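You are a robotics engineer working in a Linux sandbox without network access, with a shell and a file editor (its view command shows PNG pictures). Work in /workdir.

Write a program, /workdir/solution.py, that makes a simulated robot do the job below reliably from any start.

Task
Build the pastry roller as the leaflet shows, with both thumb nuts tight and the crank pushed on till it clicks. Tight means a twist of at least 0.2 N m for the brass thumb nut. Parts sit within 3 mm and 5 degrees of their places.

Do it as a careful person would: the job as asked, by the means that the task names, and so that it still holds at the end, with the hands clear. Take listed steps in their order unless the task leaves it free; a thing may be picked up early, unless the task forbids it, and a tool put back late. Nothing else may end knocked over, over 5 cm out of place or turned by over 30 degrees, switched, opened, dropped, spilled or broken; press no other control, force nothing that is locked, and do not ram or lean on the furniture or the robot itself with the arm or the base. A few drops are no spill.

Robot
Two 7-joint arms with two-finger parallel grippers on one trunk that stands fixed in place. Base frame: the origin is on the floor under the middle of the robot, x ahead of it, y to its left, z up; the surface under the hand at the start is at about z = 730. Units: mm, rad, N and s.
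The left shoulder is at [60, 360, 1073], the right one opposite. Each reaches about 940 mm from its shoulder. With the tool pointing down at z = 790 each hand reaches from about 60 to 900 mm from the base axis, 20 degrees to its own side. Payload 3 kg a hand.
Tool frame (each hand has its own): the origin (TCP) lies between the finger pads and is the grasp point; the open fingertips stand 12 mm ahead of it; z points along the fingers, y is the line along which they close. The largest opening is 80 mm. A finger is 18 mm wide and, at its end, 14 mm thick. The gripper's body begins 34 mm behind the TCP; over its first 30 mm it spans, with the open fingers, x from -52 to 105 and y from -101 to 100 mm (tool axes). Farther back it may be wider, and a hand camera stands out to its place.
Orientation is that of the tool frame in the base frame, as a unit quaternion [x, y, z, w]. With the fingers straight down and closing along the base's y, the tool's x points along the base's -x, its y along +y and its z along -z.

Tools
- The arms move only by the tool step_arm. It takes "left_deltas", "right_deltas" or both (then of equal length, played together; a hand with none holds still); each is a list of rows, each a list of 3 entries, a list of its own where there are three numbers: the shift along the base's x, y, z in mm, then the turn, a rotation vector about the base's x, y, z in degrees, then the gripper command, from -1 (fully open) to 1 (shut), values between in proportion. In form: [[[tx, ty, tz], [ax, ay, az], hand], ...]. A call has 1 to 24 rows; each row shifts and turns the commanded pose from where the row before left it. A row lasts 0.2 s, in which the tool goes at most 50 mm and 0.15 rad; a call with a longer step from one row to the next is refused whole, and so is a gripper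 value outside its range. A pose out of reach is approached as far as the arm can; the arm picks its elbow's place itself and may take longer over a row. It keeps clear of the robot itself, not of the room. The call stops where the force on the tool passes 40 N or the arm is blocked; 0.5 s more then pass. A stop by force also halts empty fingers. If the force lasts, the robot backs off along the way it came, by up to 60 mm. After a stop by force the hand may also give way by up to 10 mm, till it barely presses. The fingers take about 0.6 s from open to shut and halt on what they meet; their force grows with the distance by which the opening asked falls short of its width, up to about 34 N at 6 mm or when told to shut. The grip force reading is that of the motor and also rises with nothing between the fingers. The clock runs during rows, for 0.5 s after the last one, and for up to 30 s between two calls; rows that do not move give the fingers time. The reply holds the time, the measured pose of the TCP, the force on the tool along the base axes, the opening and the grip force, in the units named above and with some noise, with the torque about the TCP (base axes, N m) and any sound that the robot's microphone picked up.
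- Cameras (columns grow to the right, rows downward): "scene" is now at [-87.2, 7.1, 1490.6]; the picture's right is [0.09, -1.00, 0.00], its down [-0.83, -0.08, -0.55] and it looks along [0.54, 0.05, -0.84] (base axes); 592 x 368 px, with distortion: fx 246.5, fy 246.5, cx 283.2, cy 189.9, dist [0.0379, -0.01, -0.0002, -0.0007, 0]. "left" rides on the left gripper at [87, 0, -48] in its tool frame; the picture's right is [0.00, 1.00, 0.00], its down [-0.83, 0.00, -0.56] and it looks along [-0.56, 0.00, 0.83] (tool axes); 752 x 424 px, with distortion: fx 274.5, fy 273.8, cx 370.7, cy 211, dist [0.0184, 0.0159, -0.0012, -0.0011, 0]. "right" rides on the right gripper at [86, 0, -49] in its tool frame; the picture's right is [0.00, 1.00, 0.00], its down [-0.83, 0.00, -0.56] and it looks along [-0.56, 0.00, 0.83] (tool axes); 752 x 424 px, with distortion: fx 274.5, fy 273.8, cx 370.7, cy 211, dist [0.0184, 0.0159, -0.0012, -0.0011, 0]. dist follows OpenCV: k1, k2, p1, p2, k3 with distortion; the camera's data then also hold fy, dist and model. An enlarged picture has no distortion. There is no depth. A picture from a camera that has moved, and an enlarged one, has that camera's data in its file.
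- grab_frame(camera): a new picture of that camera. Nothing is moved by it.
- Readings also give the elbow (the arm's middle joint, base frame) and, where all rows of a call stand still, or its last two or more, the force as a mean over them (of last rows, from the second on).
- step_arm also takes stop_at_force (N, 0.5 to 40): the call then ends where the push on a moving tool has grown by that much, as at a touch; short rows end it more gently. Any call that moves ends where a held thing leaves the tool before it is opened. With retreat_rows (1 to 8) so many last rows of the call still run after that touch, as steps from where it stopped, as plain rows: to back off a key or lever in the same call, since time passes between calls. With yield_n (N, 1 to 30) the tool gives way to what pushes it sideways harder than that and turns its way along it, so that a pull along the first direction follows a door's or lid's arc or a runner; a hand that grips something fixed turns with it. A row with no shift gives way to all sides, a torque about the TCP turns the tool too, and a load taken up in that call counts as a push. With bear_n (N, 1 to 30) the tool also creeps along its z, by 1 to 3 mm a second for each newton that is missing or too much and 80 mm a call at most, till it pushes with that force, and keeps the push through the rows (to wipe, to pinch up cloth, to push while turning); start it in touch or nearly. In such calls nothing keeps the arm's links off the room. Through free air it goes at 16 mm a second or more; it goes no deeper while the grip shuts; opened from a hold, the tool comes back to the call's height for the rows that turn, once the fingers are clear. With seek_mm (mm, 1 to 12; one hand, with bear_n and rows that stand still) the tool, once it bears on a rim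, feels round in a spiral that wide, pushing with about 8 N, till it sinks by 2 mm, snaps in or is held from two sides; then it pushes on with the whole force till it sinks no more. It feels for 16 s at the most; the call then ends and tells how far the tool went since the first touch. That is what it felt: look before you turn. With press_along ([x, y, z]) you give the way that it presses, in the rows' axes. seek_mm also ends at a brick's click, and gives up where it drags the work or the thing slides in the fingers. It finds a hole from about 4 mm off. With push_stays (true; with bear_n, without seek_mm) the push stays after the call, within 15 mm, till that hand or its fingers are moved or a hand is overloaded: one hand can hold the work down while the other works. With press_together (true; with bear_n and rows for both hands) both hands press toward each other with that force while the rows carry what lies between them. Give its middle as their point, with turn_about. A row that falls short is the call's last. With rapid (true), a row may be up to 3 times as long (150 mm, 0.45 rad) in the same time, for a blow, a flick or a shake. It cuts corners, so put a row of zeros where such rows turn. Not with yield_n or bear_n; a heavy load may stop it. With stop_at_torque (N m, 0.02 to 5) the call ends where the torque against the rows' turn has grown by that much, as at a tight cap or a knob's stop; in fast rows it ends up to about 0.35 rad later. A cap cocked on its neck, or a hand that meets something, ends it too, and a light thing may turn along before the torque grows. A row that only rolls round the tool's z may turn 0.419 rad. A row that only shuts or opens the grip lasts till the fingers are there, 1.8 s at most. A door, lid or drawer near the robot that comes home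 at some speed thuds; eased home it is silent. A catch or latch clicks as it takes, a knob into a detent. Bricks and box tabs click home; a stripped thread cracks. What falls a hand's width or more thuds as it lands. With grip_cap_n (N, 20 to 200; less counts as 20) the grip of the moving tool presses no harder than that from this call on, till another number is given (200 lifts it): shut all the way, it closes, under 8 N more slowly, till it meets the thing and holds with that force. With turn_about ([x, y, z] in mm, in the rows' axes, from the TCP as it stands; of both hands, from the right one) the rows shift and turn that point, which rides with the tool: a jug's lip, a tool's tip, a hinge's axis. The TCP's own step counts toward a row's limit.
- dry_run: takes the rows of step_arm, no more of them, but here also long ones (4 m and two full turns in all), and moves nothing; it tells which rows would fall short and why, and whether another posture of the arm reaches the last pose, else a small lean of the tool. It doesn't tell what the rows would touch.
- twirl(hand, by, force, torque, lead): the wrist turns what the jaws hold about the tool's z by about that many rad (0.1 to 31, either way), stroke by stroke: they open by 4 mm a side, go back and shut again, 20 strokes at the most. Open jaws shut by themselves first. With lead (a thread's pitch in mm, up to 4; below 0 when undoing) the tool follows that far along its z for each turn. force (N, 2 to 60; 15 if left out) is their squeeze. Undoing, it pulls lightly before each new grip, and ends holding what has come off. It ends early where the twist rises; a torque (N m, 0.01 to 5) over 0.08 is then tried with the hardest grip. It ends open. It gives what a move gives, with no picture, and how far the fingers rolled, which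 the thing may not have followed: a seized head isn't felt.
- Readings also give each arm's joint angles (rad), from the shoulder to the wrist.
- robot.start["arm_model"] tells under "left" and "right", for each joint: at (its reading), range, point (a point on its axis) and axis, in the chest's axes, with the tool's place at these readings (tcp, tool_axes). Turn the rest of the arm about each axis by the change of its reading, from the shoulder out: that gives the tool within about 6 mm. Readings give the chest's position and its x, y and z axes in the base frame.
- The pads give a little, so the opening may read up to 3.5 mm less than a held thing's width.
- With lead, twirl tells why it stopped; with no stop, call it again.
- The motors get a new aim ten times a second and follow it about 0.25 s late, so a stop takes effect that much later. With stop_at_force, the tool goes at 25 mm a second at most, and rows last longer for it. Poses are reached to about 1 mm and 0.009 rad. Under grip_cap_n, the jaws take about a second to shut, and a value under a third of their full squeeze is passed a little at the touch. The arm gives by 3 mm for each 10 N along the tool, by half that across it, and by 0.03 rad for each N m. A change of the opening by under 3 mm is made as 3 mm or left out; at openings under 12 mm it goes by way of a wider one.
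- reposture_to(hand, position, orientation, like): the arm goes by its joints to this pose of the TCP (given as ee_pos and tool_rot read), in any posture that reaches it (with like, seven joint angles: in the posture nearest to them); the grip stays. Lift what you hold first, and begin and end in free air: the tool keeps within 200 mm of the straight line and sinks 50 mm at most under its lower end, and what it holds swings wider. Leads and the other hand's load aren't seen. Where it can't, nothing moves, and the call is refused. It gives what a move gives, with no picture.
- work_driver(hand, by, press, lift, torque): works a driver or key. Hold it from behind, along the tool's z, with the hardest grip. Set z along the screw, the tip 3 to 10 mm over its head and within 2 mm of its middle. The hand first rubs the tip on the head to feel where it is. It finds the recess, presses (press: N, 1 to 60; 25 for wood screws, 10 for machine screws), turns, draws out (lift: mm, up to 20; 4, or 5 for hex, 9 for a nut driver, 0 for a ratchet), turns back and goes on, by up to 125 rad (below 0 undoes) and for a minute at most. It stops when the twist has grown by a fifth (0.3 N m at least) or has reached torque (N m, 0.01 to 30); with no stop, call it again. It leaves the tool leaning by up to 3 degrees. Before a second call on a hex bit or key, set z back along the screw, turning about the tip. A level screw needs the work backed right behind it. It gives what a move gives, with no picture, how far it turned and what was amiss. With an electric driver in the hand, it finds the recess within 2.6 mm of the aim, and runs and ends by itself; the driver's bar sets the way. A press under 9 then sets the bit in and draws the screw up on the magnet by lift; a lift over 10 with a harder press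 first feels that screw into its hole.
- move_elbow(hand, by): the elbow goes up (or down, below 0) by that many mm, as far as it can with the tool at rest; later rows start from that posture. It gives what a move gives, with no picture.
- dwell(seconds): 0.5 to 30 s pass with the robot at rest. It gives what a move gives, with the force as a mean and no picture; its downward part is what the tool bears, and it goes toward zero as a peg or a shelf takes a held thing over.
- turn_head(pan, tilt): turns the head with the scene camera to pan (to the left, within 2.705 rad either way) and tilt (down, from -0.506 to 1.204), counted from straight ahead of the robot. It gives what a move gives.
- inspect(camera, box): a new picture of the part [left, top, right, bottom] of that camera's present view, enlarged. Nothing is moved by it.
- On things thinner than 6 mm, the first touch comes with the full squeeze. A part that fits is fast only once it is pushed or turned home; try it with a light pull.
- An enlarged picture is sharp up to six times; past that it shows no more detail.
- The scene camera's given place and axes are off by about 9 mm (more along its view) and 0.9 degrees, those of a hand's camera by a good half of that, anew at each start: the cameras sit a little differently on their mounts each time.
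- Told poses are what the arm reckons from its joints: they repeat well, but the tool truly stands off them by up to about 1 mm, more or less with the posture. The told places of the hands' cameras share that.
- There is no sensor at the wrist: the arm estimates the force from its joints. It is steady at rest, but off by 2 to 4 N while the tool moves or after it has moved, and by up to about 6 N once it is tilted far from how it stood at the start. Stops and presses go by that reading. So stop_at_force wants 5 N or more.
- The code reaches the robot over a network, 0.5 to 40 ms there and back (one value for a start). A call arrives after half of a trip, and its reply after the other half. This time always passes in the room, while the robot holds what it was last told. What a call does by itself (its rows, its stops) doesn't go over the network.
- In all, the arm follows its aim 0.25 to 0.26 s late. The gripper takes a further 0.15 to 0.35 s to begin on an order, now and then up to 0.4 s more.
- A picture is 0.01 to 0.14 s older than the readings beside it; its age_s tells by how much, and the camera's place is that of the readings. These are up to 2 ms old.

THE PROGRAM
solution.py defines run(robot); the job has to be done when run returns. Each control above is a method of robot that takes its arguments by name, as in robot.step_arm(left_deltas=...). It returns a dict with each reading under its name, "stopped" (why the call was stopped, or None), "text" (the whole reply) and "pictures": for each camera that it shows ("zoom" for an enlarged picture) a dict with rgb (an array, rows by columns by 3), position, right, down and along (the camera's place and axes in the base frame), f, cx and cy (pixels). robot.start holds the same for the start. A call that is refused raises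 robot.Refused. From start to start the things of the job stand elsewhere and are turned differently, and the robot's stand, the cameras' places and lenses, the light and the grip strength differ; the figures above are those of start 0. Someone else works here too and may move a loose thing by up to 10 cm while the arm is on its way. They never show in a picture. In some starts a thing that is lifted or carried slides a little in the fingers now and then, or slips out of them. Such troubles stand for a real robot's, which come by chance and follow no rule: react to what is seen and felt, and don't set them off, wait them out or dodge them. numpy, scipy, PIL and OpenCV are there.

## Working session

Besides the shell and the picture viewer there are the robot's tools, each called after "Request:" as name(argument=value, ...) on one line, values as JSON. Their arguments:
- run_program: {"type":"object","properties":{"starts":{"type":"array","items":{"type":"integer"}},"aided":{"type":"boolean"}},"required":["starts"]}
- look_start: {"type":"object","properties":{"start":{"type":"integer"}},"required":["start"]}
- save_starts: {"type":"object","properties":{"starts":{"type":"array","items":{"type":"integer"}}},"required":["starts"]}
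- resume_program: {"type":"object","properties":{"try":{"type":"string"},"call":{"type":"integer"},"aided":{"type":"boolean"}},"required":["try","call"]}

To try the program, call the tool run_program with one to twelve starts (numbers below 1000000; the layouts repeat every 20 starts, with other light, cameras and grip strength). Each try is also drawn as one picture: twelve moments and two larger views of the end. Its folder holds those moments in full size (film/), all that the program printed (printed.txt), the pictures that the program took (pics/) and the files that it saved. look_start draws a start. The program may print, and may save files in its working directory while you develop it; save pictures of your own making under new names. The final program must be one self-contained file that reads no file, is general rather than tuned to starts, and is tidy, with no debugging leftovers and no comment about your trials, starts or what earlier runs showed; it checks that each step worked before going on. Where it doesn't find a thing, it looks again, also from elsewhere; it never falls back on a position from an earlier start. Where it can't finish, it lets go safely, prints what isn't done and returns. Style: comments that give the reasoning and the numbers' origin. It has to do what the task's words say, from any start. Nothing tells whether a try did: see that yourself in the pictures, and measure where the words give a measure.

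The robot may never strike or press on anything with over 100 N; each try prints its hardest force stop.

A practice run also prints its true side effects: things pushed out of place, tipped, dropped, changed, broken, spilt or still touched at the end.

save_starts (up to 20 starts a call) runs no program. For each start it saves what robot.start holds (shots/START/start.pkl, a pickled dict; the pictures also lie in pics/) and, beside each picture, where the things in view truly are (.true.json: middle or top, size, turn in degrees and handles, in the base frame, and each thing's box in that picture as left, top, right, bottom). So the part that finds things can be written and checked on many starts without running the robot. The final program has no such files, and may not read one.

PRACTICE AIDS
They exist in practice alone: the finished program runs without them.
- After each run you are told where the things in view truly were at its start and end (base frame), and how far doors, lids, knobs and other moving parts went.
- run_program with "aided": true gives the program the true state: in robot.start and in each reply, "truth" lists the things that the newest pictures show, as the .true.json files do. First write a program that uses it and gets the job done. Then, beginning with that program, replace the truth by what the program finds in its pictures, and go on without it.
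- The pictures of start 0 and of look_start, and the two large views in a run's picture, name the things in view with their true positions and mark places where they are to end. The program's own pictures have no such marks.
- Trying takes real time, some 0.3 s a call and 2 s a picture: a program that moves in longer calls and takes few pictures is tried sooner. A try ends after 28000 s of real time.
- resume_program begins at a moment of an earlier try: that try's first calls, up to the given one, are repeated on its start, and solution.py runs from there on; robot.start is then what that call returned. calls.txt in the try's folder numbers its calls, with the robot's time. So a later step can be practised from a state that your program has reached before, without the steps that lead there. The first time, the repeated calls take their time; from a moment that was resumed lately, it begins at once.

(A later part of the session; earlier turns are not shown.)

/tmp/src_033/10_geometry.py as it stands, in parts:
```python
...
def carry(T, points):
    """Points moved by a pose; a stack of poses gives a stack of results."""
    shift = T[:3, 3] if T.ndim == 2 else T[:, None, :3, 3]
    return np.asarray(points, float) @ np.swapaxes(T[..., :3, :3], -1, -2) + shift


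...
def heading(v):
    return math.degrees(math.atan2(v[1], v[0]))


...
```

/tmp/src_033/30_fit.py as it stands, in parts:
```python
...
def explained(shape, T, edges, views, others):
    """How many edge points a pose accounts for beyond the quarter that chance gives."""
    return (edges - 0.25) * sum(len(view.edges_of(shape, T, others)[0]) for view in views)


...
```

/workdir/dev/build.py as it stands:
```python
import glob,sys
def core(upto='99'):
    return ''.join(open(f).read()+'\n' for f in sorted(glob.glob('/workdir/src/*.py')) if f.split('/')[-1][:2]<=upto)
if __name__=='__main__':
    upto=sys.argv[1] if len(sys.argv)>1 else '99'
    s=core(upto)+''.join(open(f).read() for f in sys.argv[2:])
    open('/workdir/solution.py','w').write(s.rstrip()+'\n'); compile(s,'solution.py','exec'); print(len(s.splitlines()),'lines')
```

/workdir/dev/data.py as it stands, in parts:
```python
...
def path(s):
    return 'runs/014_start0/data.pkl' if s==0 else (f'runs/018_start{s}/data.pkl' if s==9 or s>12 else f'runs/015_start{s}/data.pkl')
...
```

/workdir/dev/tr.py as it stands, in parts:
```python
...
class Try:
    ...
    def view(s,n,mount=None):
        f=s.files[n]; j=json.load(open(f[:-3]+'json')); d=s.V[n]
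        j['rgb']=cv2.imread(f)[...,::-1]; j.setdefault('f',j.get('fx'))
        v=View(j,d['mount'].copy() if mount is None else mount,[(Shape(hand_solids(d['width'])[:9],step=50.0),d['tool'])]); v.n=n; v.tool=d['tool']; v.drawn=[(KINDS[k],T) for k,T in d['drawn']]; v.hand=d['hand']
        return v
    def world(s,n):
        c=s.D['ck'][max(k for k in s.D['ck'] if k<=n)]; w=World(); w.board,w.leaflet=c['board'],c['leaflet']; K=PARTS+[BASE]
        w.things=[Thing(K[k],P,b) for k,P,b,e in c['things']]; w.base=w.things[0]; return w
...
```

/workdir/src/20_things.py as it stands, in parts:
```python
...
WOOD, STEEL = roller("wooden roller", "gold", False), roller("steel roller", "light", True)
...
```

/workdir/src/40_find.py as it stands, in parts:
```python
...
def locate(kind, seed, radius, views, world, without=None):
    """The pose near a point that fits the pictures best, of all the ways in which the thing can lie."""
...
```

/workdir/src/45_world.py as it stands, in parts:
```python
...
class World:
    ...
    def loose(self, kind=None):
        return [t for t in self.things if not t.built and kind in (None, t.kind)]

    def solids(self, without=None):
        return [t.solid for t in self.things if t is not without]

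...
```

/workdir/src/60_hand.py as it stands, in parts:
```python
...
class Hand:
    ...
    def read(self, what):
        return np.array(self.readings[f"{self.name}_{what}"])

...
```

```bash
cd /workdir; cat src/70_plan.py; cat src/10_geometry.py
```

```text
# ---------------------------------------------------------------- the leaflet's steps, and plans for them


class Step:
    """One part's place, in the base's frame.

    places: the poses that count as in place. way: the side from which the part comes in.
    hover: how far out on that side it is clear of the roller. let_go: how far out it may be let go.
    """

    def __init__(self, kind, side, places, hover, let_go, way=Z):
        self.kind, self.name, self.thing, self.done = kind, f"{side} {kind.name}".strip(), None, False
        self.places = np.array([place @ twin for place in places for twin in kind.twins])
        self.hover, self.let_go, self.way = hover, let_go, way
        # A long part hides the base from the camera, so it is lined up from 75 mm nearer the robot.
        self.peek = -75 * X * (kind in (WOOD, STEEL, PLATE))
        # The fingers want room to open, and past a lean of 35 degrees the camera is too low to line a part up.
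        # The crank can't have that much: it is held close beside the top plate, by a hand that leans about so far.
        self.spare, self.most_lean = (0, 43) if kind is CRANK else (12, 35)
        self.tried = None       # the hand that last brought a part to it

    def outward(self, world):
        return world.base.pose[:3, :3] @ self.way

    def miss(self, pose, world):
        """How far a part is out along its way and off to the side, in mm, and by how many degrees it is askew."""
        local = inverse(world.base.pose) @ pose
        off = local[:3, 3] - self.places[0, :3, 3]
        axes = [self.kind.axis] if self.kind.axis is not None else [X, Y]
        askew = min(max(angle(local[:3, :3] @ a, place[:3, :3] @ a) for a in axes) for place in self.places)
        return off @ self.way, np.linalg.norm(np.cross(off, self.way)), askew

    def swings(self, world):
        """The poses that the part can have at its place; only the crank has more than one."""
        turns = range(0, 360, 3) if self.kind is CRANK else [0]
        return world.base.pose @ self.places[0] @ np.array([frame(R=turn(Y, degrees)) for degrees in turns])

    def region(self, world):
        """Points that span the room in which the part may be, at its place or on the last 25 mm to it."""
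        swings = self.swings(world)[::10]
        return carry(np.vstack([swings, shifted(swings, 25 * self.outward(world))]), self.kind.shape.skin).reshape(-1, 3)

    def sought(self, views, world):
        """The pose, at the place or on the way to it, that fits the pictures best, and the share of its edges there."""
        shape, others, base = self.kind.shape, world.solids(self.thing), world.base.pose
        place = max(self.swings(world), key=lambda T: explained(shape, T, support(shape, T, views, others, 4), views, others))
        poses = shifted(place, np.arange(0, self.hover - 13, 2.0)[:, None] * self.outward(world))
        pose = max(poses, key=lambda T: support(shape, T, views, others, 2.5))
        trust = np.where(np.r_[self.way, self.way] == 0, (0.7, 0.7, 0.7, 2, 2, 2), 4)
        return fit(shape, pose, views, (3, 2, 1.5), trust, others, base[:3, :3])

    def stages(self, tools, world):
        """Where the tool lines the part up, and its way in."""
        shifts = [self.peek + self.hover * self.way] + [out * self.way for out in span(self.hover, self.let_go, 20)]
        return [shifted(tools, world.base.pose[:3, :3] @ shift) for shift in shifts]


def leaflet_steps():
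    """The steps in the leaflet's order; the two of one picture come in either order."""
    over_rods = LONG_ROD + 13

    def blocks(kind, bottom):
        # 15 mm down both rods a block can only slide home; the hand can't follow it there for the rods.
        middle = bottom + kind.shape.skin[:, 2].max()
        return [Step(kind, side, [frame((0, y, middle), turn(Z, 90))], over_rods - bottom, SHORT_ROD - 15 - bottom)
                for side, y in (("left", 70), ("right", -70))]

    def between(kind, axle):
        return [Step(kind, "", [frame((0, 0, axle))], over_rods + 20 - axle, 1)]

    wood, steel, plate = BASE_TOP + 28, BASE_TOP + 28 + 41.5, BASE_TOP + 28 + 41.5 + 26
    # A nut slips 9 mm over the rod's tip before its thread takes, 11 mm short of the plate.
    nuts = [Step(NUT, side, [frame((x, y, plate + 15.5))], over_rods - plate - 5.5, 12)
            for side, x, y in (("left", -20, 70), ("right", 20, -70))]
    # The crank goes 17.5 mm over the shaft. It is put on with its arm raised, so that the finger on the roller's side
    # clears the frame. One that lay upside down is brought with its arm toward the robot.
    raised = [frame((0, -86, steel), turn(Y, -degrees)) for degrees in (65, 68, 71, 190, 192)]
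    return [blocks(SEAT, BASE_TOP), between(WOOD, wood), blocks(SPACER, wood), between(STEEL, steel), blocks(COVER, steel),
            [Step(PLATE, "", [frame((0, 0, plate))], over_rods - plate, 1)], nuts, [Step(CRANK, "", raised, 26, 4, -Y)]]


QUARTER = 30.0      # the cost of taking and laying a thing once more, as for a quarter turn; no awkward posture costs as much


class Way:
    """A way to take a thing, and, once planned, the step that it goes to or None if it is only laid elsewhere.

    tool: the pose in which the fingers shut, in the thing's frame.
    """

    BACK = 45       # mm before the grasp, where the hand looks once more

    def __init__(self, hand, thing, grasp, tool, opening, posture, cost):
        self.hand, self.thing, self.grasp, self.tool = hand, thing, grasp, tool
        self.opening, self.posture, self.cost, self.step = opening, posture, cost, None


def free_ways(hand, thing, grasps, tools, opening, worse, without):
    q, cost = hand.straight([backed(tools, d) for d in (Way.BACK, 20, 0)], opening, without)
    return [Way(hand, thing, grasp, inverse(thing.pose) @ tool, opening, posture, c + grasp.cost + worse)
            for grasp, tool, posture, c in zip(grasps, tools, q, cost) if c < np.inf]


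def square_ways(hand, thing):
    """The ways that leave the thing where it lies till it is lifted; the jaws open less where there is little room."""
    ways = []
    for width, (spare, worse) in itertools.product({g.width for g in thing.kind.grasps}, ((16, 0), (8, 1))):
        found = {way.grasp for way in ways}
        if grasps := [g for g in thing.kind.grasps if g.width == width and g not in found]:
            ways += free_ways(hand, thing, grasps, thing.pose @ np.array([g.pose for g in grasps]), width + spare, worse, thing)
    return ways


def rough_ways(hand, thing):
    """For a tight spot: the jaws come askew, tilted or off to one side, and in shutting draw the thing into the grasp."""
    usable = [g for g in thing.kind.grasps if lean_of(thing.pose @ g.pose) < Hand.LEAN and abs(thing.pose[2] @ g.pose[:, 1]) < 0.3]
    ways, usable = [], usable[::1 + len(usable) // 350]
    for width, skew, tilt, aside in itertools.product({g.width for g in usable}, (0, -20, 20, -40, 40), (0, -11, 11), (0, -10, 10)):
        opening = (width + 24 * abs(math.sin(math.radians(skew)))) / math.cos(math.radians(skew)) + 2 * abs(aside) + 8 + abs(tilt) / 4
        # The pads turn a long thing, and the more readily the thinner it is.
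        if opening <= 80 and (width < thing.kind.shape.radius or not skew):
            grasps = [g for g in usable if g.width == width]
            tools = thing.pose @ np.array([g.pose for g in grasps])
            tools[:, :3, :3] = turn(Z, skew) @ tools[:, :3, :3]
            worse = QUARTER + abs(skew) * width / 300 + abs(tilt) / 10 + abs(aside) / 10
            ways += free_ways(hand, thing, grasps, tools @ frame((0, aside, 0), turn(X, tilt)), opening, worse, None)
    drawn = lambda way: Thing(thing.kind, thing.pose @ way.tool @ inverse(way.grasp.pose))
    return [way for way in sorted(ways, key=lambda way: way.cost)[:200] if not hand.world.overlaps(drawn(way), thing)]


def gets_shut_in(hands, thing):
    """Whether a hand can get at a thing now, but could do so no longer, or only roughly, beside the finished roller."""
    world = hands[0].world
    for find in (square_ways, rough_ways) if np.linalg.norm(thing.place - world.base.place) < 280 else ():
        if any(find(hand, thing) for hand in hands):
            world.things.append(Thing(FRAME, world.base.pose))
            shut_in = not any(find(hand, thing) for hand in hands)
            world.things.pop()
            return shut_in
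    return False


def cheapest(hand, tools, costs, openings, stages, without=None, most_lean=Hand.LEAN):
    """Of many tool poses, with costs so far, the best for a straight move: its index, first posture and whole cost."""
    leans = lean_of(tools)
    least = costs + (leans / 25) ** 2
    order = [k for k in least.argsort() if leans[k] < most_lean]
    best = (None, None, np.inf)
    for chunk in (np.array(order[k:k + 96]) for k in range(0, min(len(order), 2000), 96)):
        if least[chunk[0]] + 1 > best[2]:
            break
        for opening in set(openings[chunk]):
            some = chunk[openings[chunk] == opening]
            q, cost = hand.straight(stages(tools[some]), opening, without)
            k = (cost + costs[some]).argmin()
            if cost[k] + costs[some[k]] < best[2]:
                best = some[k], q[k], cost[k] + costs[some[k]]
    return best


def plan_seating(hand, step, grasps, costs, without=None):
    """The best of these grasps for putting a part in: its index, the part's place, the posture before it, the cost."""
    world, n = hand.world, len(step.places)
    tools = (world.base.pose @ step.places)[None] @ np.array([g.pose for g in grasps])[:, None]
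    openings = np.repeat([g.width + step.spare for g in grasps], n)
    k, q, cost = cheapest(hand, tools.reshape(-1, 4, 4), np.repeat(costs, n), openings,
                          lambda T: step.stages(T, world), without, step.most_lean)
    return (None, None, None, cost) if k is None else (k // n, step.places[k % n], q, cost)


def free_spots(world, thing):
    """A few roomy spots on the board, well within both arms' reach; the rollers' chocks take up its left end."""
    radius = thing.kind.shape.radius
    spots = carry(world.board, grid(span(radius - 165, 165 - radius, 25), span(radius - 395, 170 - radius, 25), 0).reshape(-1, 3))
    spots[:, 2] = BOARD_TOP
    skins = np.vstack([t.skin[::4] for t in world.things if t is not thing] + world.taken_spots)
    room = np.linalg.norm(spots[:, None, :2] - skins[:, :2], axis=2).min(1) - radius
    cost = np.where(room > 5, 60 / np.clip(room, 5, 100), np.inf) + np.linalg.norm(spots[:, :2] - (500, -150), axis=1) / 200
    chosen = []
    while len(chosen) < 4 and cost.min() < np.inf:
        chosen.append((spots[cost.argmin()], cost.min()))
        cost[np.linalg.norm(spots - chosen[-1][0], axis=1) < 70] = np.inf
    return chosen


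def plan_laying(hand, thing, step, grasps, costs, unlike=()):
    """The best of these grasps for laying a thing down as near as can be to how it is built in, and unlike some poses.

    Returns the grasp's index, the thing's pose, the posture over it and the cost.
    """
    kind, world, lies = thing.kind, hand.world, [[], [], [], []]
    rests = {(rest @ twin)[2].round(2).tobytes(): rest @ twin for rest, _ in kind.rests for twin in kind.twins}.values()
    corners = {width: hand_probes(width + 12) for width in {grasp.width for grasp in grasps}}
    for (k, grasp), rest, tilt in itertools.product(enumerate(grasps), rests, (0, -10, 10)):
        # Let go 10 degrees off, a block or a nut still drops on the face that is down.
        R = turn(rest[:3, :3] @ grasp.pose[:3, 1], tilt) @ rest[:3, :3]
        lie = frame(-(kind.shape.skin @ R[2]).min() * Z, R)
        lean = lean_of(lie @ grasp.pose)
        if lean < Hand.LEAN:
            # Where the hand would touch down first, the thing is let go over the board; from more than 5 mm it may
            # land in any way, which is rated worse than any number of quarter turns that are still wanting.
            drop = max(0, Hand.ROOM + 0.2 - carry(lie @ grasp.pose, corners[grasp.width])[:, 2].min())
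            quarters = round(1 - (step.places[:, 2, :3] @ rest[2, :3]).max()) if drop < 5 else 3
            cost = costs[k] + QUARTER * quarters + abs(tilt) / 10 + drop / 3
            lies[quarters].append((cost + (lean / 25) ** 2, cost, k, shifted(lie, drop * Z)))
    lies = [lie[1:] for some in lies for lie in sorted(some, key=lambda lie: lie[0])[:7]]
    options = [(cost + extra, k, frame(spot, turn(Z, yaw)) @ lie)
               for (spot, extra), (cost, k, lie), yaw in itertools.product(free_spots(world, thing), lies, range(0, 360, 20))]
    if not options:
        return None, None, None, np.inf
    costs, ks, poses = map(np.array, zip(*options))
    # Turned as it will be built in, it needs the least of the wrist afterwards.
    costs += 1.5 - np.einsum("aij,bij->ab", poses[:, :3, :3], step.places[:, :3, :3]).max(1) / 2
    for other in unlike:
        costs += 1.5 * (np.linalg.norm((poses - other)[:, :2, 3], axis=1) < 30) + 4 * ((poses * other)[:, :3, :3].sum((1, 2)) > 2.6)
    tools, openings = poses @ np.array([grasps[k].pose for k in ks]), np.array([grasps[k].width + 12 for k in ks])
    i, q, cost = cheapest(hand, tools, costs, openings, lambda T: [shifted(T, up * Z) for up in (30, 0)], thing)
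    return (None, None, None, cost) if i is None else (ks[i], poses[i], q, cost)


def plan(hands, things, steps, early=False):
    """The best way to get one of the things into one of the steps, or else, or if it is too early for that, nearer to it."""
    ways_by = lambda find: [ways for thing in things for hand in hands if (ways := find(hand, thing))]
    direct, ways = [], ways_by(square_ways) or ways_by(rough_ways)
    for some, step in itertools.product(ways, [] if early else steps):
        if step.kind is CRANK:      # only one grasp bears the push, and only the right arm is on that side
            some = [w for w in some if w.grasp.cost == 0 and w.hand.side < 0]
        if some:
            k, _, _, cost = plan_seating(some[0].hand, step, [w.grasp for w in some], [w.cost for w in some], some[0].thing)
            if k is not None:
                direct.append((cost, some[k], step))
    if direct:
        cost, way, way.step = min(direct, key=lambda d: d[0])
        way.cost = cost
        return way
    aside = [(*plan_laying(some[0].hand, some[0].thing, steps[0], [w.grasp for w in some], [w.cost for w in some]), some) for some in ways]
    k, _, _, cost, some = min(aside, key=lambda a: a[3], default=(None,) * 5)
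    if k is None:
        raise Trouble(f"no hand can get at the {steps[0].kind.name}")
    some[k].cost = cost + QUARTER
    return some[k]


def plan_aside(hand, step):
    """Where to lay the held thing such that it is well taken from there: its pose, and the posture over it."""
    thing, options = hand.held, []
    for _ in range(6):
        k, pose, q, cost = plan_laying(hand, thing, step, [hand.grasp], [0], [option[1] for option in options])
        if k is None:
            raise Trouble(f"there is no spot to lay the {thing.kind.name} on")
        try:
            then = plan([hand, hand.other], [Thing(thing.kind, laid_flat(thing.kind, pose, hand.world))], [step]).cost
        except Trouble:
            then = np.inf
        options.append((cost + then, pose, q))
        if then < QUARTER:
            break
    return min(options, key=lambda option: option[0])[1:]
import contextlib
import functools
import itertools
import math

import cv2
import numpy as np
from scipy.spatial.transform import Rotation

# ---------------------------------------------------------------- frames

X, Y, Z = np.eye(3)


def unit(v):
    return v / np.linalg.norm(v, axis=-1, keepdims=True)


def spin(rotvec):
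    return cv2.Rodrigues(np.asarray(rotvec, float))[0]


def turn(axis, degrees):
    return spin(np.asarray(axis) * math.radians(degrees))


def rotvec(R):
    return Rotation.from_matrix(R).as_rotvec()


def angle(a, b):
    """Degrees between two directions."""
    return math.degrees(math.atan2(np.linalg.norm(np.cross(a, b)), np.dot(a, b)))


def frame(p=(0, 0, 0), R=np.eye(3)):
    T = np.eye(4)
    T[:3, :3], T[:3, 3] = R, p
    return T


def inverse(T):
    return np.linalg.inv(T)


def carry(T, points):
    """Points moved by a pose; a stack of poses gives a stack of results."""
    shift = T[:3, 3] if T.ndim == 2 else T[:, None, :3, 3]
    return np.asarray(points, float) @ np.swapaxes(T[..., :3, :3], -1, -2) + shift


def shifted(T, by):
    """A pose moved without turning; stacks of poses or of shifts give a stack."""
    by = np.asarray(by, float)
    out = T + np.zeros(by.shape[:-1] + (4, 4))
    out[..., :3, 3] += by
    return out


def backed(tools, by):
    """Tools drawn back along their fingers."""
    return shifted(tools, -by * tools[..., :3, 2])


def lean_of(tools):
    """Degrees by which tools point away from straight down."""
    return np.degrees(np.arccos(np.clip(-tools[..., 2, 2], -1, 1)))


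def downward(yaw, lean=0.0):
    """A tool that points down; a lean above 0 raises the side with the camera."""
    return turn(Z, yaw) @ turn(Y, lean) @ np.diag([-1.0, 1.0, -1.0])


def heading(v):
    return math.degrees(math.atan2(v[1], v[0]))


def span(a, b, step):
    """Evenly spaced values from a to b, both ends included, at most a step apart."""
    return np.linspace(a, b, max(2, math.ceil(np.linalg.norm(np.subtract(b, a)) / step) + 1))


# ---------------------------------------------------------------- solids


class Box:
    def __init__(self, x, y, z):
        self.low, self.high = np.array([x, y, z], float).T

    def distance(self, p):
        d = np.abs(p - (self.low + self.high) / 2) - (self.high - self.low) / 2
        return np.linalg.norm(np.maximum(d, 0), axis=-1) + np.minimum(d.max(-1), 0)

    def hides(self, p, ray):
        """Whether the solid lies between each point p and p + ray."""
        ray = np.where(np.abs(ray) < 1e-9, 1e-9, ray)
        a, b = (self.low + 0.1 - p) / ray, (self.high - 0.1 - p) / ray
        return np.maximum(np.minimum(a, b).max(1), 0) < np.minimum(np.maximum(a, b).min(1), 1)

    def corners(self):
        return np.array(list(itertools.product(*zip(self.low, self.high))))

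    def edges(self, step):
        return [line(a, b, step) for a, b in itertools.combinations(self.corners(), 2) if np.count_nonzero(a - b) == 1]

    def skin(self, step):
        grid = np.array(list(itertools.product(*(span(a, b, step) for a, b in zip(self.low, self.high)))))
        return grid[self.distance(grid) > -1e-6]


class Cylinder:
    """Runs along coordinate axis number k, through the point at, from ends[0] to ends[1]."""

    def __init__(self, k, at, radius, ends):
        self.k, self.radius, self.ends = k, radius, sorted(ends)
        self.axis = np.eye(3)[k]
        self.at = np.array(at, float) * (1 - self.axis)

    def distance(self, p):
        d = np.stack([np.linalg.norm((p - self.at) * (1 - self.axis), axis=-1) - self.radius,
                      np.maximum(self.ends[0] - p[..., self.k], p[..., self.k] - self.ends[1])], -1)
        return np.linalg.norm(np.maximum(d, 0), axis=-1) + np.minimum(d.max(-1), 0)

    def hides(self, p, ray):
        o, d = (p - self.at) * (1 - self.axis), ray * (1 - self.axis)
        a, b = (d * d).sum(1) + 1e-9, (o * d).sum(1)
        root = np.sqrt(np.maximum(b * b - a * ((o * o).sum(1) - (self.radius - 0.1) ** 2), 0))
        along = np.where(np.abs(ray[:, self.k]) < 1e-9, 1e-9, ray[:, self.k])
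        s, t = (self.ends[0] + 0.1 - p[:, self.k]) / along, (self.ends[1] - 0.1 - p[:, self.k]) / along
        enter = np.maximum(np.maximum((-b - root) / a, np.minimum(s, t)), 0)
        return enter < np.minimum(np.minimum((root - b) / a, np.maximum(s, t)), 1)

    def rim(self, where, step, radius=None):
        return circle(self.at + where * self.axis, self.k, radius or self.radius, step)

    def edges(self, step):
        return [self.rim(end, step) for end in self.ends]

    def outline(self, eye, step):
        """The two lines along which the eye sees the round side end."""
        out = (eye - self.at) * (1 - self.axis)
        cos = self.radius / max(np.linalg.norm(out), self.radius + 1e-6)
        out = unit(out + 1e-9 * (1 - self.axis))
        feet = [self.at + self.radius * (cos * out + s * math.sqrt(1 - cos ** 2) * np.cross(self.axis, out)) for s in (-1, 1)]
        return [line(f + self.ends[0] * self.axis, f + self.ends[1] * self.axis, step) for f in feet]

    def skin(self, step):
        return np.vstack([self.rim(where, step)[:, :3] for where in span(*self.ends, step)])


def line(a, b, step):
    """Rows of point and tangent along a straight edge."""
    a, b = np.array(a, float), np.array(b, float)
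    n = max(1, round(np.linalg.norm(b - a) / step))
    return np.hstack([a + np.outer((np.arange(n) + 0.5) / n, b - a), np.tile(unit(b - a), (n, 1))])


def circle(centre, k, radius, step):
    u, v = np.eye(3)[(k + 1) % 3], np.eye(3)[(k + 2) % 3]
    t = np.linspace(0, 2 * np.pi, 4 * max(3, round(np.pi * radius / step / 2)), endpoint=False)[:, None]
    return np.hstack([centre + radius * (np.cos(t) * u + np.sin(t) * v), np.cos(t) * v - np.sin(t) * u])


class Shape:
    """Solids less cuts, with the edges that a camera sees of them; marks are further edges."""

    def __init__(self, solids, cuts=(), marks=(), step=2.0):
        self.solids, self.cuts, self.step = list(solids), list(cuts), step
        sharp = np.vstack([e for s in self.solids + self.cuts for e in s.edges(step)])
        self.sharp = np.vstack([sharp[np.abs(self.distance(sharp[:, :3])) < 0.05], *marks])
        self.skin = np.vstack([s.skin(max(5.0, 1.5 * step)) for s in self.solids])
        self.radius = np.linalg.norm(self.skin, axis=1).max()

    def distance(self, p):
        d = np.min([s.distance(p) for s in self.solids], 0)
        return np.max([d] + [-c.distance(p) for c in self.cuts], 0)

    def hides(self, p, eye):
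        return np.any([s.hides(p, eye - p) for s in self.solids], 0)

    def seen_from(self, eye):
        round_sides = [e for s in self.solids if isinstance(s, Cylinder) for e in s.outline(eye, self.step)]
        edges = np.vstack([self.sharp, *round_sides])
        return edges[~self.hides(edges[:, :3], eye)]


def hidden_by(solids, points, eye):
    """Which points these shapes, each with its pose, hide from the eye."""
    out = np.zeros(len(points), bool)
    for shape, T in solids:
        back = inverse(T)
        out |= shape.hides(carry(back, points), carry(back, eye))
    return out


class Assembly:
    """Shapes with their poses, seen as one. Those after the first have some play, so fewer of their points count."""

    def __init__(self, solids):
        self.solids = solids

    def seen_from(self, eye):
        seen = [(shape.seen_from(carry(inverse(T), eye))[::3 if k else 1], T) for k, (shape, T) in enumerate(self.solids)]
        edges = np.vstack([np.hstack([carry(T, e[:, :3]), e[:, 3:] @ T[:3, :3].T]) for e, T in seen])
        return edges[~hidden_by(self.solids, edges[:, :3], eye)]
```

```bash
cd /workdir; ls runs | tail -12; export OMP_NUM_THREADS=1; grep -n -i "steel" runs/034*123*/log.txt | head -30
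```

```text
033_start115
033_start116
033_start117
033_start118
034_start119
034_start120
034_start121
034_start122
034_start123
034_start124
034_start125
034_start134
4:  73    94s   218r survey wooden [561 313 758]; steel  [471 313 758]; top pl [317 295 738]; crank [ 344 -260  749]; bronze [382  31 752]; bronze [ 562 -102  752]; white  [375 136 759]; white  [273 -36 758] tilt 12; black  [294 -97 751]; black  [ 495 -100  751]; thumb  [ 575 -318  748]; thumb  [ 603 -259  748]
59: 219   374s   651r == ckpt steel roller
60: 219   374s   652r plan steel roller [470.6 312.9 758.1] left w 40 lean 0 cost 1.6 -> steel roller
61: 224   382s   659r   locate steel roller [470.8 312.8 758.4] tilt 0 edges 0.52 [222, 224]
62: 224   382s   660r plan steel roller [470.8 312.8 758.4] left w 40 lean 0 cost 1.6 -> steel roller
68: 246   420s   706r   sought steel roller [0.9 0.5 0.6] edges 0.46 [246] 
```

```bash
cd /workdir; export OMP_NUM_THREADS=1; python dev/tr.py 034_start123 222 224 236 246 222r 224r 2>&1 | tail -3; sed -n 59,70p runs/034_start123/log.txt
```

```text
 219   374s   651r == ckpt steel roller
 219   374s   652r plan steel roller [470.6 312.9 758.1] left w 40 lean 0 cost 1.6 -> steel roller
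 224   382s   659r   locate steel roller [470.8 312.8 758.4] tilt 0 edges 0.52 [222, 224]
 224   382s   660r plan steel roller [470.8 312.8 758.4] left w 40 lean 0 cost 1.6 -> steel roller
 232   394s   672r   taken w 39.4 look edges 0.50 
 236   401s   680r   load [ 2.4 -0.3  0.5] [ 0.  -0.2 -0.1] edges 0.57 fits 1 w 39.4
 237   401s   681r   base [-0.4  2.5 -0.1] [ 0.1  0.  -0.2] edges 0.62
 243   417s   701r   load [-0.1  0.1  0.1] [-0.  -0.   0.2] edges 0.56 fits 1 w 39.4
 243   417s   701r   slide_in True miss [0.6 1.4 0.3] F [-1.2  0.7  2.1]
 246   420s   706r   sought steel roller [0.9 0.5 0.6] edges 0.46 [246] 
 246   420s   706r == ckpt black cover block
 246   420s   709r plan black cover block [294.4 -96.9 751.1] left w 18 lean 0 cost 1.3 -> right black cover block
```

View /tmp/a.png

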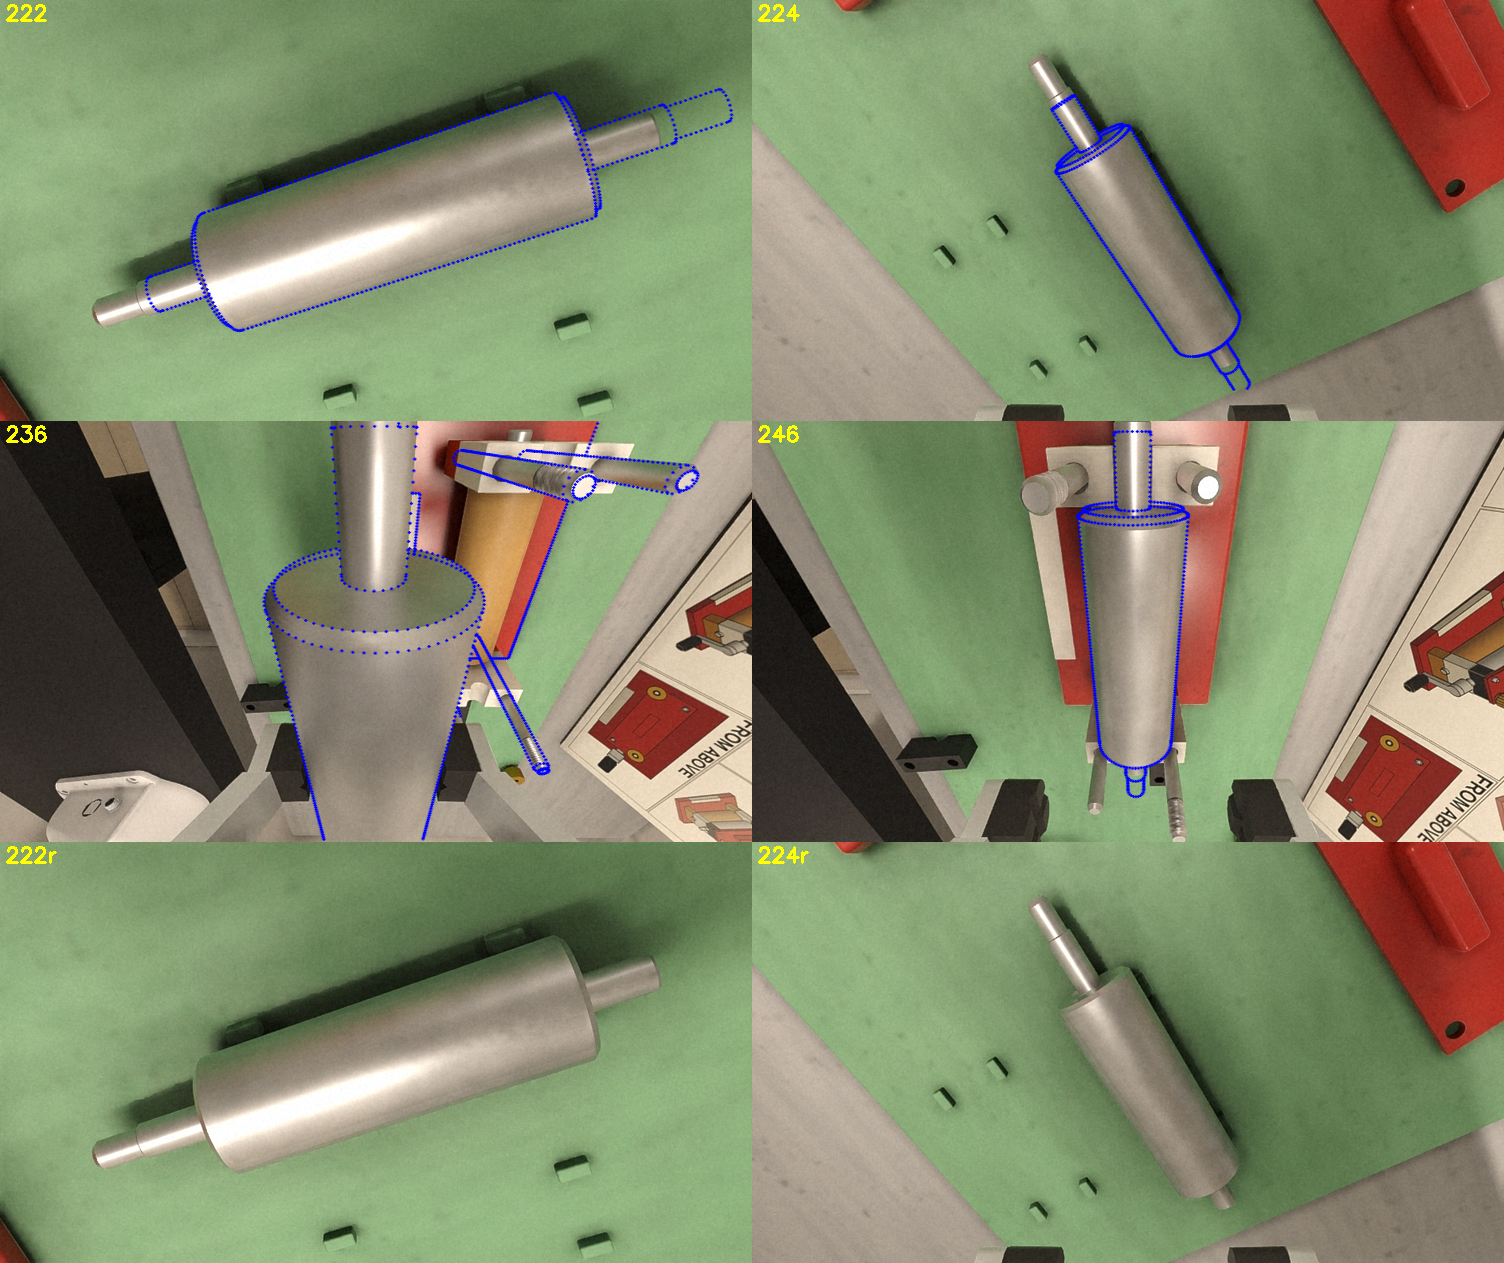

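```bash
cd /workdir; export OMP_NUM_THREADS=1; cat > /tmp/t1.py <<'E'
import sys; sys.path.insert(0,'/workdir/dev')
exec(open('/workdir/dev/tr.py').read().split("if __name__")[0])
t=Try('034_start123'); w=t.world(219); vs=[t.view(222),t.view(224)]
th=w.loose(STEEL)[0]; print(th.pose)
_s=settle
def settle(kind,T,views,world,reach,without=None):
    r=_s(kind,T,views,world,reach,without); print('settle from',T[:3,3],heading(T[:3,1]),'->',r[0][:3,3],heading(r[0][:3,1]),r[1],explained(kind.shape,*r,views,world.solids(without))); return r
_se=search
def search(*a,**k):
    r=_se(*a,**k); print(r[1]); return r
print(locate(STEEL,carry(th.pose,STEEL.patch),12,vs,w,th))
E
python /tmp/t1.py
```

```text
[[  1.     0.     0.   470.6 ]
 [ -0.     1.     0.   312.92]
 [ -0.    -0.     1.   758.07]
 [  0.     0.     0.     1.  ]]
[ 0.38  0.29  0.2   0.14  0.11  0.07  0.03 -0.03 -0.06 -0.1  -0.13 -0.11 -0.08 -0.04 -0.04 -0.03  0.01  0.06  0.05  0.07  0.12  0.16  0.21  0.33  0.35  0.3   0.19  0.14  0.11  0.08  0.01 -0.03 -0.06
 -0.11 -0.12 -0.11 -0.07 -0.04 -0.05 -0.02  0.02  0.06  0.05  0.08  0.12  0.17  0.2   0.33]
settle from [464.6  312.92 758.  ] 90.0 -> [466.46 313.46 758.14] 90.0847694708218 0.29073885339566663 36.95014002986964
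settle from [470.6  312.92 758.  ] -90.00000000000001 -> [470.83 312.84 758.44] -90.25010534766976 0.5185282840805356 241.138399104321
(array([[ -1.  ,  -0.  ,   0.  , 470.83],
       [  0.  ,  -1.  ,   0.  , 312.84],
       [ -0.  ,   0.  ,   1.  , 758.44],
       [  0.  ,   0.  ,   0.  ,   1.  ]]), np.float64(0.5185282840805356))
```

```bash
cd /workdir; for s in 119 120 121 122 124 125 134; do echo "== $s"; grep -n -E "sought crank|TROUBLE in (hang|push)" runs/034_start$s/log.txt | cut -c1-140; done; ls runs/034_start121; tail -5 runs/034_start121/printed.txt
```

```text
== 119
217: 543  1345s  2894r   sought crank [0.6 0.1 0.9] edges 0.66 [543] hangs 3.5
219: 545  1348s  2899r   sought crank [0.6 0.1 0.8] edges 0.65 [545] hangs 3.5
220: 557  1370s  2923r   sought crank [0.1 0.3 0.5] edges 0.64 [557] hangs 3.8
221: 565  1383s  2939r   sought crank [0.1 0.3 0.4] edges 0.65 [565] hangs 3.6
222: 573  1396s  2955r   sought crank [0.  0.3 0.5] edges 0.64 [573] hangs 3.7
223: 581  1409s  2968r   sought crank [0.1 0.3 0.5] edges 0.64 [581] hangs 3.7
224: 587  1419s  2979r !! TROUBLE in hang the crank doesn't come to hang straight
228: 639  1493s  3053r   sought crank [-0.5  0.7  0.4] edges 0.64 [637, 639] hangs 3.5
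230: 644  1501s  3062r   sought crank [0.  0.1 0.6] edges 0.61 [642, 644] hangs 3.5
231: 653  1517s  3079r   sought crank [-1.1  0.   0.3] edges 0.64 [653] hangs 3.6
232: 661  1530s  3095r   sought crank [-1.   0.   0.3] edges 0.65 [661] hangs 3.6
233: 669  1543s  3110r   sought crank [-0.6  0.2  0.3] edges 0.64 [669] hangs 3.6
234: 677  1555s  3126r   sought crank [-0.7  0.3  0.3] edges 0.64 [677] hangs 3.7
235: 683  1566s  3136r !! TROUBLE in hang the crank doesn't come to hang straight
239: 712  1601s  3176r   sought crank [0.8 0.3 0.6] edges 0.62 [710, 712] hangs 3.4
241: 714  1606s  3181r   sought crank [0.9 0.5 0.5] edges 0.65 [714] hangs 3.4
242: 724  1624s  3199r   sought crank [0.2 0.4 0.2] edges 0.64 [724] hangs 2.8
243: 732  1637s  3213r   sought crank [0.  0.5 0.3] edges 0.66 [732] hangs 2.2
== 120
188: 507  1190s  2471r   sought crank [0.7 0.2 0.6] edges 0.63 [507] hangs 3.7
190: 509  1193s  2476r   sought crank [0.7 0.1 0.5] edges 0.64 [509] hangs 3.5
191: 522  1217s  2505r   sought crank [-0.6  0.2  0.2] edges 0.64 [522] hangs 3.9
192: 530  1230s  2522r   sought crank [-0.6  0.2  0.3] edges 0.65 [530] hangs 3.9
193: 538  1243s  2539r   sought crank [-0.1  0.3  0.2] edges 0.65 [538] hangs 3.8
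194: 546  1256s  2556r   sought crank [-0.1  0.3  0.2] edges 0.64 [546] hangs 3.7
195: 552  1267s  2568r !! TROUBLE in hang the crank doesn't come to hang straight
199: 598  1322s  2645r   sought crank [3.3 0.4 0.6] edges 0.61 [596, 598] hangs 3.4
201: 603  1330s  2657r   sought crank [3.4 0.3 0.7] edges 0.61 [601, 603] hangs 3.2
202: 612  1347s  2676r   sought crank [3.  0.3 0.3] edges 0.61 [612] hangs 3.5
203: 620  1360s  2692r   sought crank [3.  0.3 0.4] edges 0.61 [620] hangs 3.1
204: 628  1373s  2707r   sought crank [3.  0.4 0.5] edges 0.61 [628] hangs 2.1
== 121
189: 525  1193s  2418r   sought crank [1.  0.6 0.6] edges 0.56 [525] hangs 151.9
191: 527  1196s  2428r   sought crank [1.  0.1 0.4] edges 0.59 [527] hangs 4.6
192: 539  1221s  2457r   sought crank [0.6 0.2 0.4] edges 0.61 [539] hangs 4.2
193: 547  1234s  2475r   sought crank [0.8 0.1 0.4] edges 0.61 [547] hangs 4.3
194: 555  1246s  2492r   sought crank [0.8 0.1 0.4] edges 0.62 [555] hangs 4.2
195: 563  1259s  2509r   sought crank [0.9 0.1 0.4] edges 0.60 [563] hangs 4.1
196: 569  1269s  2521r !! TROUBLE in hang the crank doesn't come to hang straight
200: 597  1315s  2588r   sought crank [1.4 0.3 0.6] edges 0.60 [595, 597] hangs 4.4
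202: 599  1320s  2594r   sought crank [1.4 0.5 0.6] edges 0.64 [599] hangs 4.4
203: 609  1338s  2617r   sought crank [0.8 0.3 0.2] edges 0.61 [609] hangs 4.3
204: 617  1351s  2633r   sought crank [0.7 0.2 0.3] edges 0.61 [617] hangs 4.2
205: 625  1364s  2650r   sought crank [1.1 0.3 0.3] edges 0.61 [625] hangs 4.3
206: 633  1377s  2666r   sought crank [1.  0.3 0.2] edges 0.62 [633] hangs 4.1
207: 639  1387s  2678r !! TROUBLE in hang the crank doesn't come to hang straight
211: 685  1455s  2769r   sought crank [2.  0.6 0.6] edges 0.61 [683, 685] hangs 4.1
213: 690  1464s  2780r   sought crank [1.8 0.7 0.5] edges 0.62 [688, 690] hangs 4.1
214: 699  1481s  2799r   sought crank [1.  0.5 0.5] edges 0.62 [699] hangs 4.2
215: 707  1494s  2815r   sought crank [1.  0.5 0.6] edges 0.61 [707] hangs 3.9
216: 715  1507s  2831r   sought crank [1.1 0.5 0.5] edges 0.61 [715] hangs 3.8
217: 723  1520s  2847r   sought crank [1.1 0.4 0.5] edges 0.59 [723] hangs 3.9
218: 729  1531s  2859r !! TROUBLE in hang the crank doesn't come to hang straight
222: 757  1578s  2921r   sought crank [1.6 1.2 0.5] edges 0.62 [755, 757] hangs 3.7
224: 759  1584s  2926r   sought crank [1.5 0.5 0.6] edges 0.64 [759] hangs 3.9
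225: 769  1602s  2946r   sought crank [0.7 0.5 0.3] edges 0.60 [769] hangs 3.8
226: 777  1615s  2961r   sought crank [0.7 0.5 0.3] edges 0.60 [777] hangs 3.9
227: 785  1628s  2976r   sought crank [0.4 0.5 0.3] edges 0.60 [785] hangs 3.9
228: 793  1641s  2989r   sought crank [0.6 0.5 0.3] edges 0.61 [793] hangs 3.8
229: 799  1651s  3000r !! TROUBLE in hang the crank doesn't come to hang straight
233: 845  1721s  3081r   sought crank [1.7 0.6 0.5] edges 0.61 [843, 845] hangs 3.3
235: 850  1729s  3090r   sought crank [1.8 0.7 0.2] edges 0.63 [848, 850] hangs 3.5
236: 860  1747s  3108r   sought crank [1.  0.4 0.5] edges 0.61 [860] hangs 2.8
237: 868  1760s  3123r   sought crank [0.8 0.5 0.4] edges 0.61 [868] hangs 2.3
== 122
214: 572  1416s  3199r   sought crank [0.6 0.7 0.5] edges 0.56 [572] hangs 4.6
216: 574  1419s  3202r   sought crank [0.5 0.6 0.5] edges 0.56 [574] hangs 4.6
217: 586  1444s  3229r   sought crank [-1.   0.2  0.3] edges 0.57 [586] hangs 4.6
218: 594  1457s  3246r   sought crank [-0.7  0.3  0.2] edges 0.59 [594] hangs 4.7
219: 602  1470s  3260r   sought crank [-0.7  0.3  0.2] edges 0.57 [602] hangs 4.6
220: 610  1482s  3271r   sought crank [-0.9  0.2  0.3] edges 0.58 [610] hangs 4.7
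221: 616  1493s  3280r !! TROUBLE in hang the crank doesn't come to hang straight
225: 644  1534s  3318r   sought crank [0.7 0.6 0.6] edges 0.60 [642, 644] hangs 4.5
227: 646  1539s  3322r   sought crank [0.8 0.4 0.6] edges 0.62 [646] hangs 4.6
228: 656  1559s  3336r   sought crank [-0.1  0.2  0.3] edges 0.57 [656] hangs 4.5
229: 664  1572s  3346r   sought crank [-0.2  0.1  0.4] edges 0.59 [664] hangs 4.5
230: 672  1584s  3357r   sought crank [-0.2  0.1  0.4] edges 0.58 [672] hangs 4.6
231: 680  1597s  3368r   sought crank [0.2 0.  0.3] edges 0.57 [680] hangs 4.5
232: 686  1607s  3375r !! TROUBLE in hang the crank doesn't come to hang straight
236: 732  1666s  3427r   sought crank [-1.   0.3  0.5] edges 0.58 [730, 732] hangs 4.3
238: 737  1673s  3435r   sought crank [-0.8  0.2  0.6] edges 0.61 [735, 737] hangs 4.4
239: 746  1690s  3447r   sought crank [-1.5  0.4  0.4] edges 0.58 [746] hangs 4.2
240: 754  1703s  3457r   sought crank [-1.7  0.4  0.4] edges 0.57 [754] hangs 3.9
241: 762  1716s  3467r   sought crank [-1.6  0.5  0.4] edges 0.57 [762] hangs 3.7
242: 770  1728s  3477r   sought crank [-1.6  0.5  0.4] edges 0.56 [770] hangs 3.2
243: 776  1739s  3484r !! TROUBLE in hang the crank doesn't come to hang straight
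247: 804  1779s  3519r   sought crank [1.  0.6 0.5] edges 0.58 [802, 804] hangs 3.1
249: 806  1784s  3523r   sought crank [1.  0.5 0.5] edges 0.62 [806] hangs 3.1
250: 816  1803s  3537r   sought crank [0.3 0.3 0.4] edges 0.57 [816] hangs 2.3
251: 824  1816s  3547r   sought crank [0.6 0.2 0.4] edges 0.57 [824] hangs 1.9
== 124
182: 535  1202s  2255r   sought crank [2.3 0.8 0.2] edges 0.50 [535] hangs 155.2
184: 537  1205s  2259r   sought crank [2.2 0.8 0.3] edges 0.50 [537] hangs 155.2
185: 559  1244s  2298r   sought crank [0.8 0.6 0.8] edges 0.57 [559] hangs 3.3
186: 569  1260s  2313r   sought crank [0.6 0.8 0.8] edges 0.59 [569] hangs 3.2
187: 577  1272s  2327r   sought crank [0.5 0.8 0.8] edges 0.58 [577] hangs 3.3
188: 585  1285s  2345r   sought crank [0.7 0.8 1. ] edges 0.58 [585] hangs 3.3
189: 591  1295s  2356r !! TROUBLE in hang the crank doesn't come to hang straight
193: 619  1340s  2420r   sought crank [2.3 1.  0.9] edges 0.59 [617, 619] hangs 3.4
195: 621  1345s  2425r   sought crank [2.  0.8 1.2] edges 0.62 [621] hangs 3.6
196: 630  1361s  2444r   sought crank [0.5 0.9 1.1] edges 0.58 [630] hangs 3.2
197: 638  1374s  2458r   sought crank [0.6 0.9 1.1] edges 0.57 [638] hangs 3.0
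198: 646  1387s  2473r   sought crank [0.6 0.9 1.2] edges 0.57 [646] hangs 2.5
199: 654  1400s  2486r   sought crank [0.8 0.9 1.1] edges 0.57 [654] hangs 2.5
200: 660  1410s  2496r !! TROUBLE in hang the crank doesn't come to hang straight
204: 704  1469s  2579r   sought crank [3.3 2.3 0.2] edges 0.55 [702, 704] hangs 2.2
206: 706  1474s  2585r   sought crank [3.  1.9 0.5] edges 0.55 [706] hangs 2.5
207: 715  1490s  2605r   sought crank [0.9 2.1 0.2] edges 0.57 [715] hangs 3.1
208: 723  1502s  2621r   sought crank [1.  2.  0.1] edges 0.57 [723] hangs 3.1
209: 731  1515s  2637r   sought crank [1.  2.1 0.2] edges 0.56 [731] hangs 2.6
210: 739  1528s  2653r   sought crank [1.3 1.9 0.3] edges 0.54 [739] hangs 2.2
== 125
176: 469  1080s  2075r   sought crank [0.7 0.2 0.8] edges 0.65 [469] hangs 3.9
178: 471  1083s  2079r   sought crank [0.8 0.2 0.5] edges 0.67 [471] hangs 3.5
179: 484  1110s  2105r   sought crank [0.3 0.2 0.3] edges 0.64 [484] hangs 3.5
180: 492  1122s  2119r   sought crank [0.3 0.3 0.2] edges 0.64 [492] hangs 3.4
181: 500  1135s  2133r   sought crank [0.2 0.1 0.3] edges 0.63 [500] hangs 3.4
182: 508  1148s  2146r   sought crank [0.2 0.2 0.3] edges 0.64 [508] hangs 3.4
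183: 514  1158s  2157r !! TROUBLE in hang the crank doesn't come to hang straight
187: 560  1218s  2226r   sought crank [1.3 0.2 0.5] edges 0.60 [558, 560] hangs 3.4
189: 565  1227s  2235r   sought crank [1.2 0.3 0.4] edges 0.61 [563, 565] hangs 3.4
190: 575  1244s  2253r   sought crank [0.7 0.3 0.2] edges 0.64 [575] hangs 3.1
191: 583  1257s  2267r   sought crank [0.8 0.3 0.2] edges 0.63 [583] hangs 3.2
192: 591  1270s  2280r   sought crank [0.8 0.4 0.2] edges 0.63 [591] hangs 2.9
193: 599  1282s  2295r   sought crank [0.9 0.3 0.2] edges 0.63 [599] hangs 2.2
== 134
181: 501  1182s  2358r   sought crank [1.2 0.4 0.9] edges 0.63 [501] hangs 67.0
183: 503  1186s  2364r   sought crank [1.  0.3 0.5] edges 0.65 [503] hangs 13.6
184: 516  1210s  2396r   sought crank [0.2 0.3 0.5] edges 0.61 [516] hangs 2.1
calls.txt
dev.pkl
film
film.png
log.txt
pics
printed.txt
solution.py
Trying again: the crank doesn't come to hang straight.
Trying again: the crank doesn't come to hang straight.
Trying again: the crank doesn't come to hang straight.
Trying again: the crank doesn't come to hang straight.
The pastry roller is built.
```

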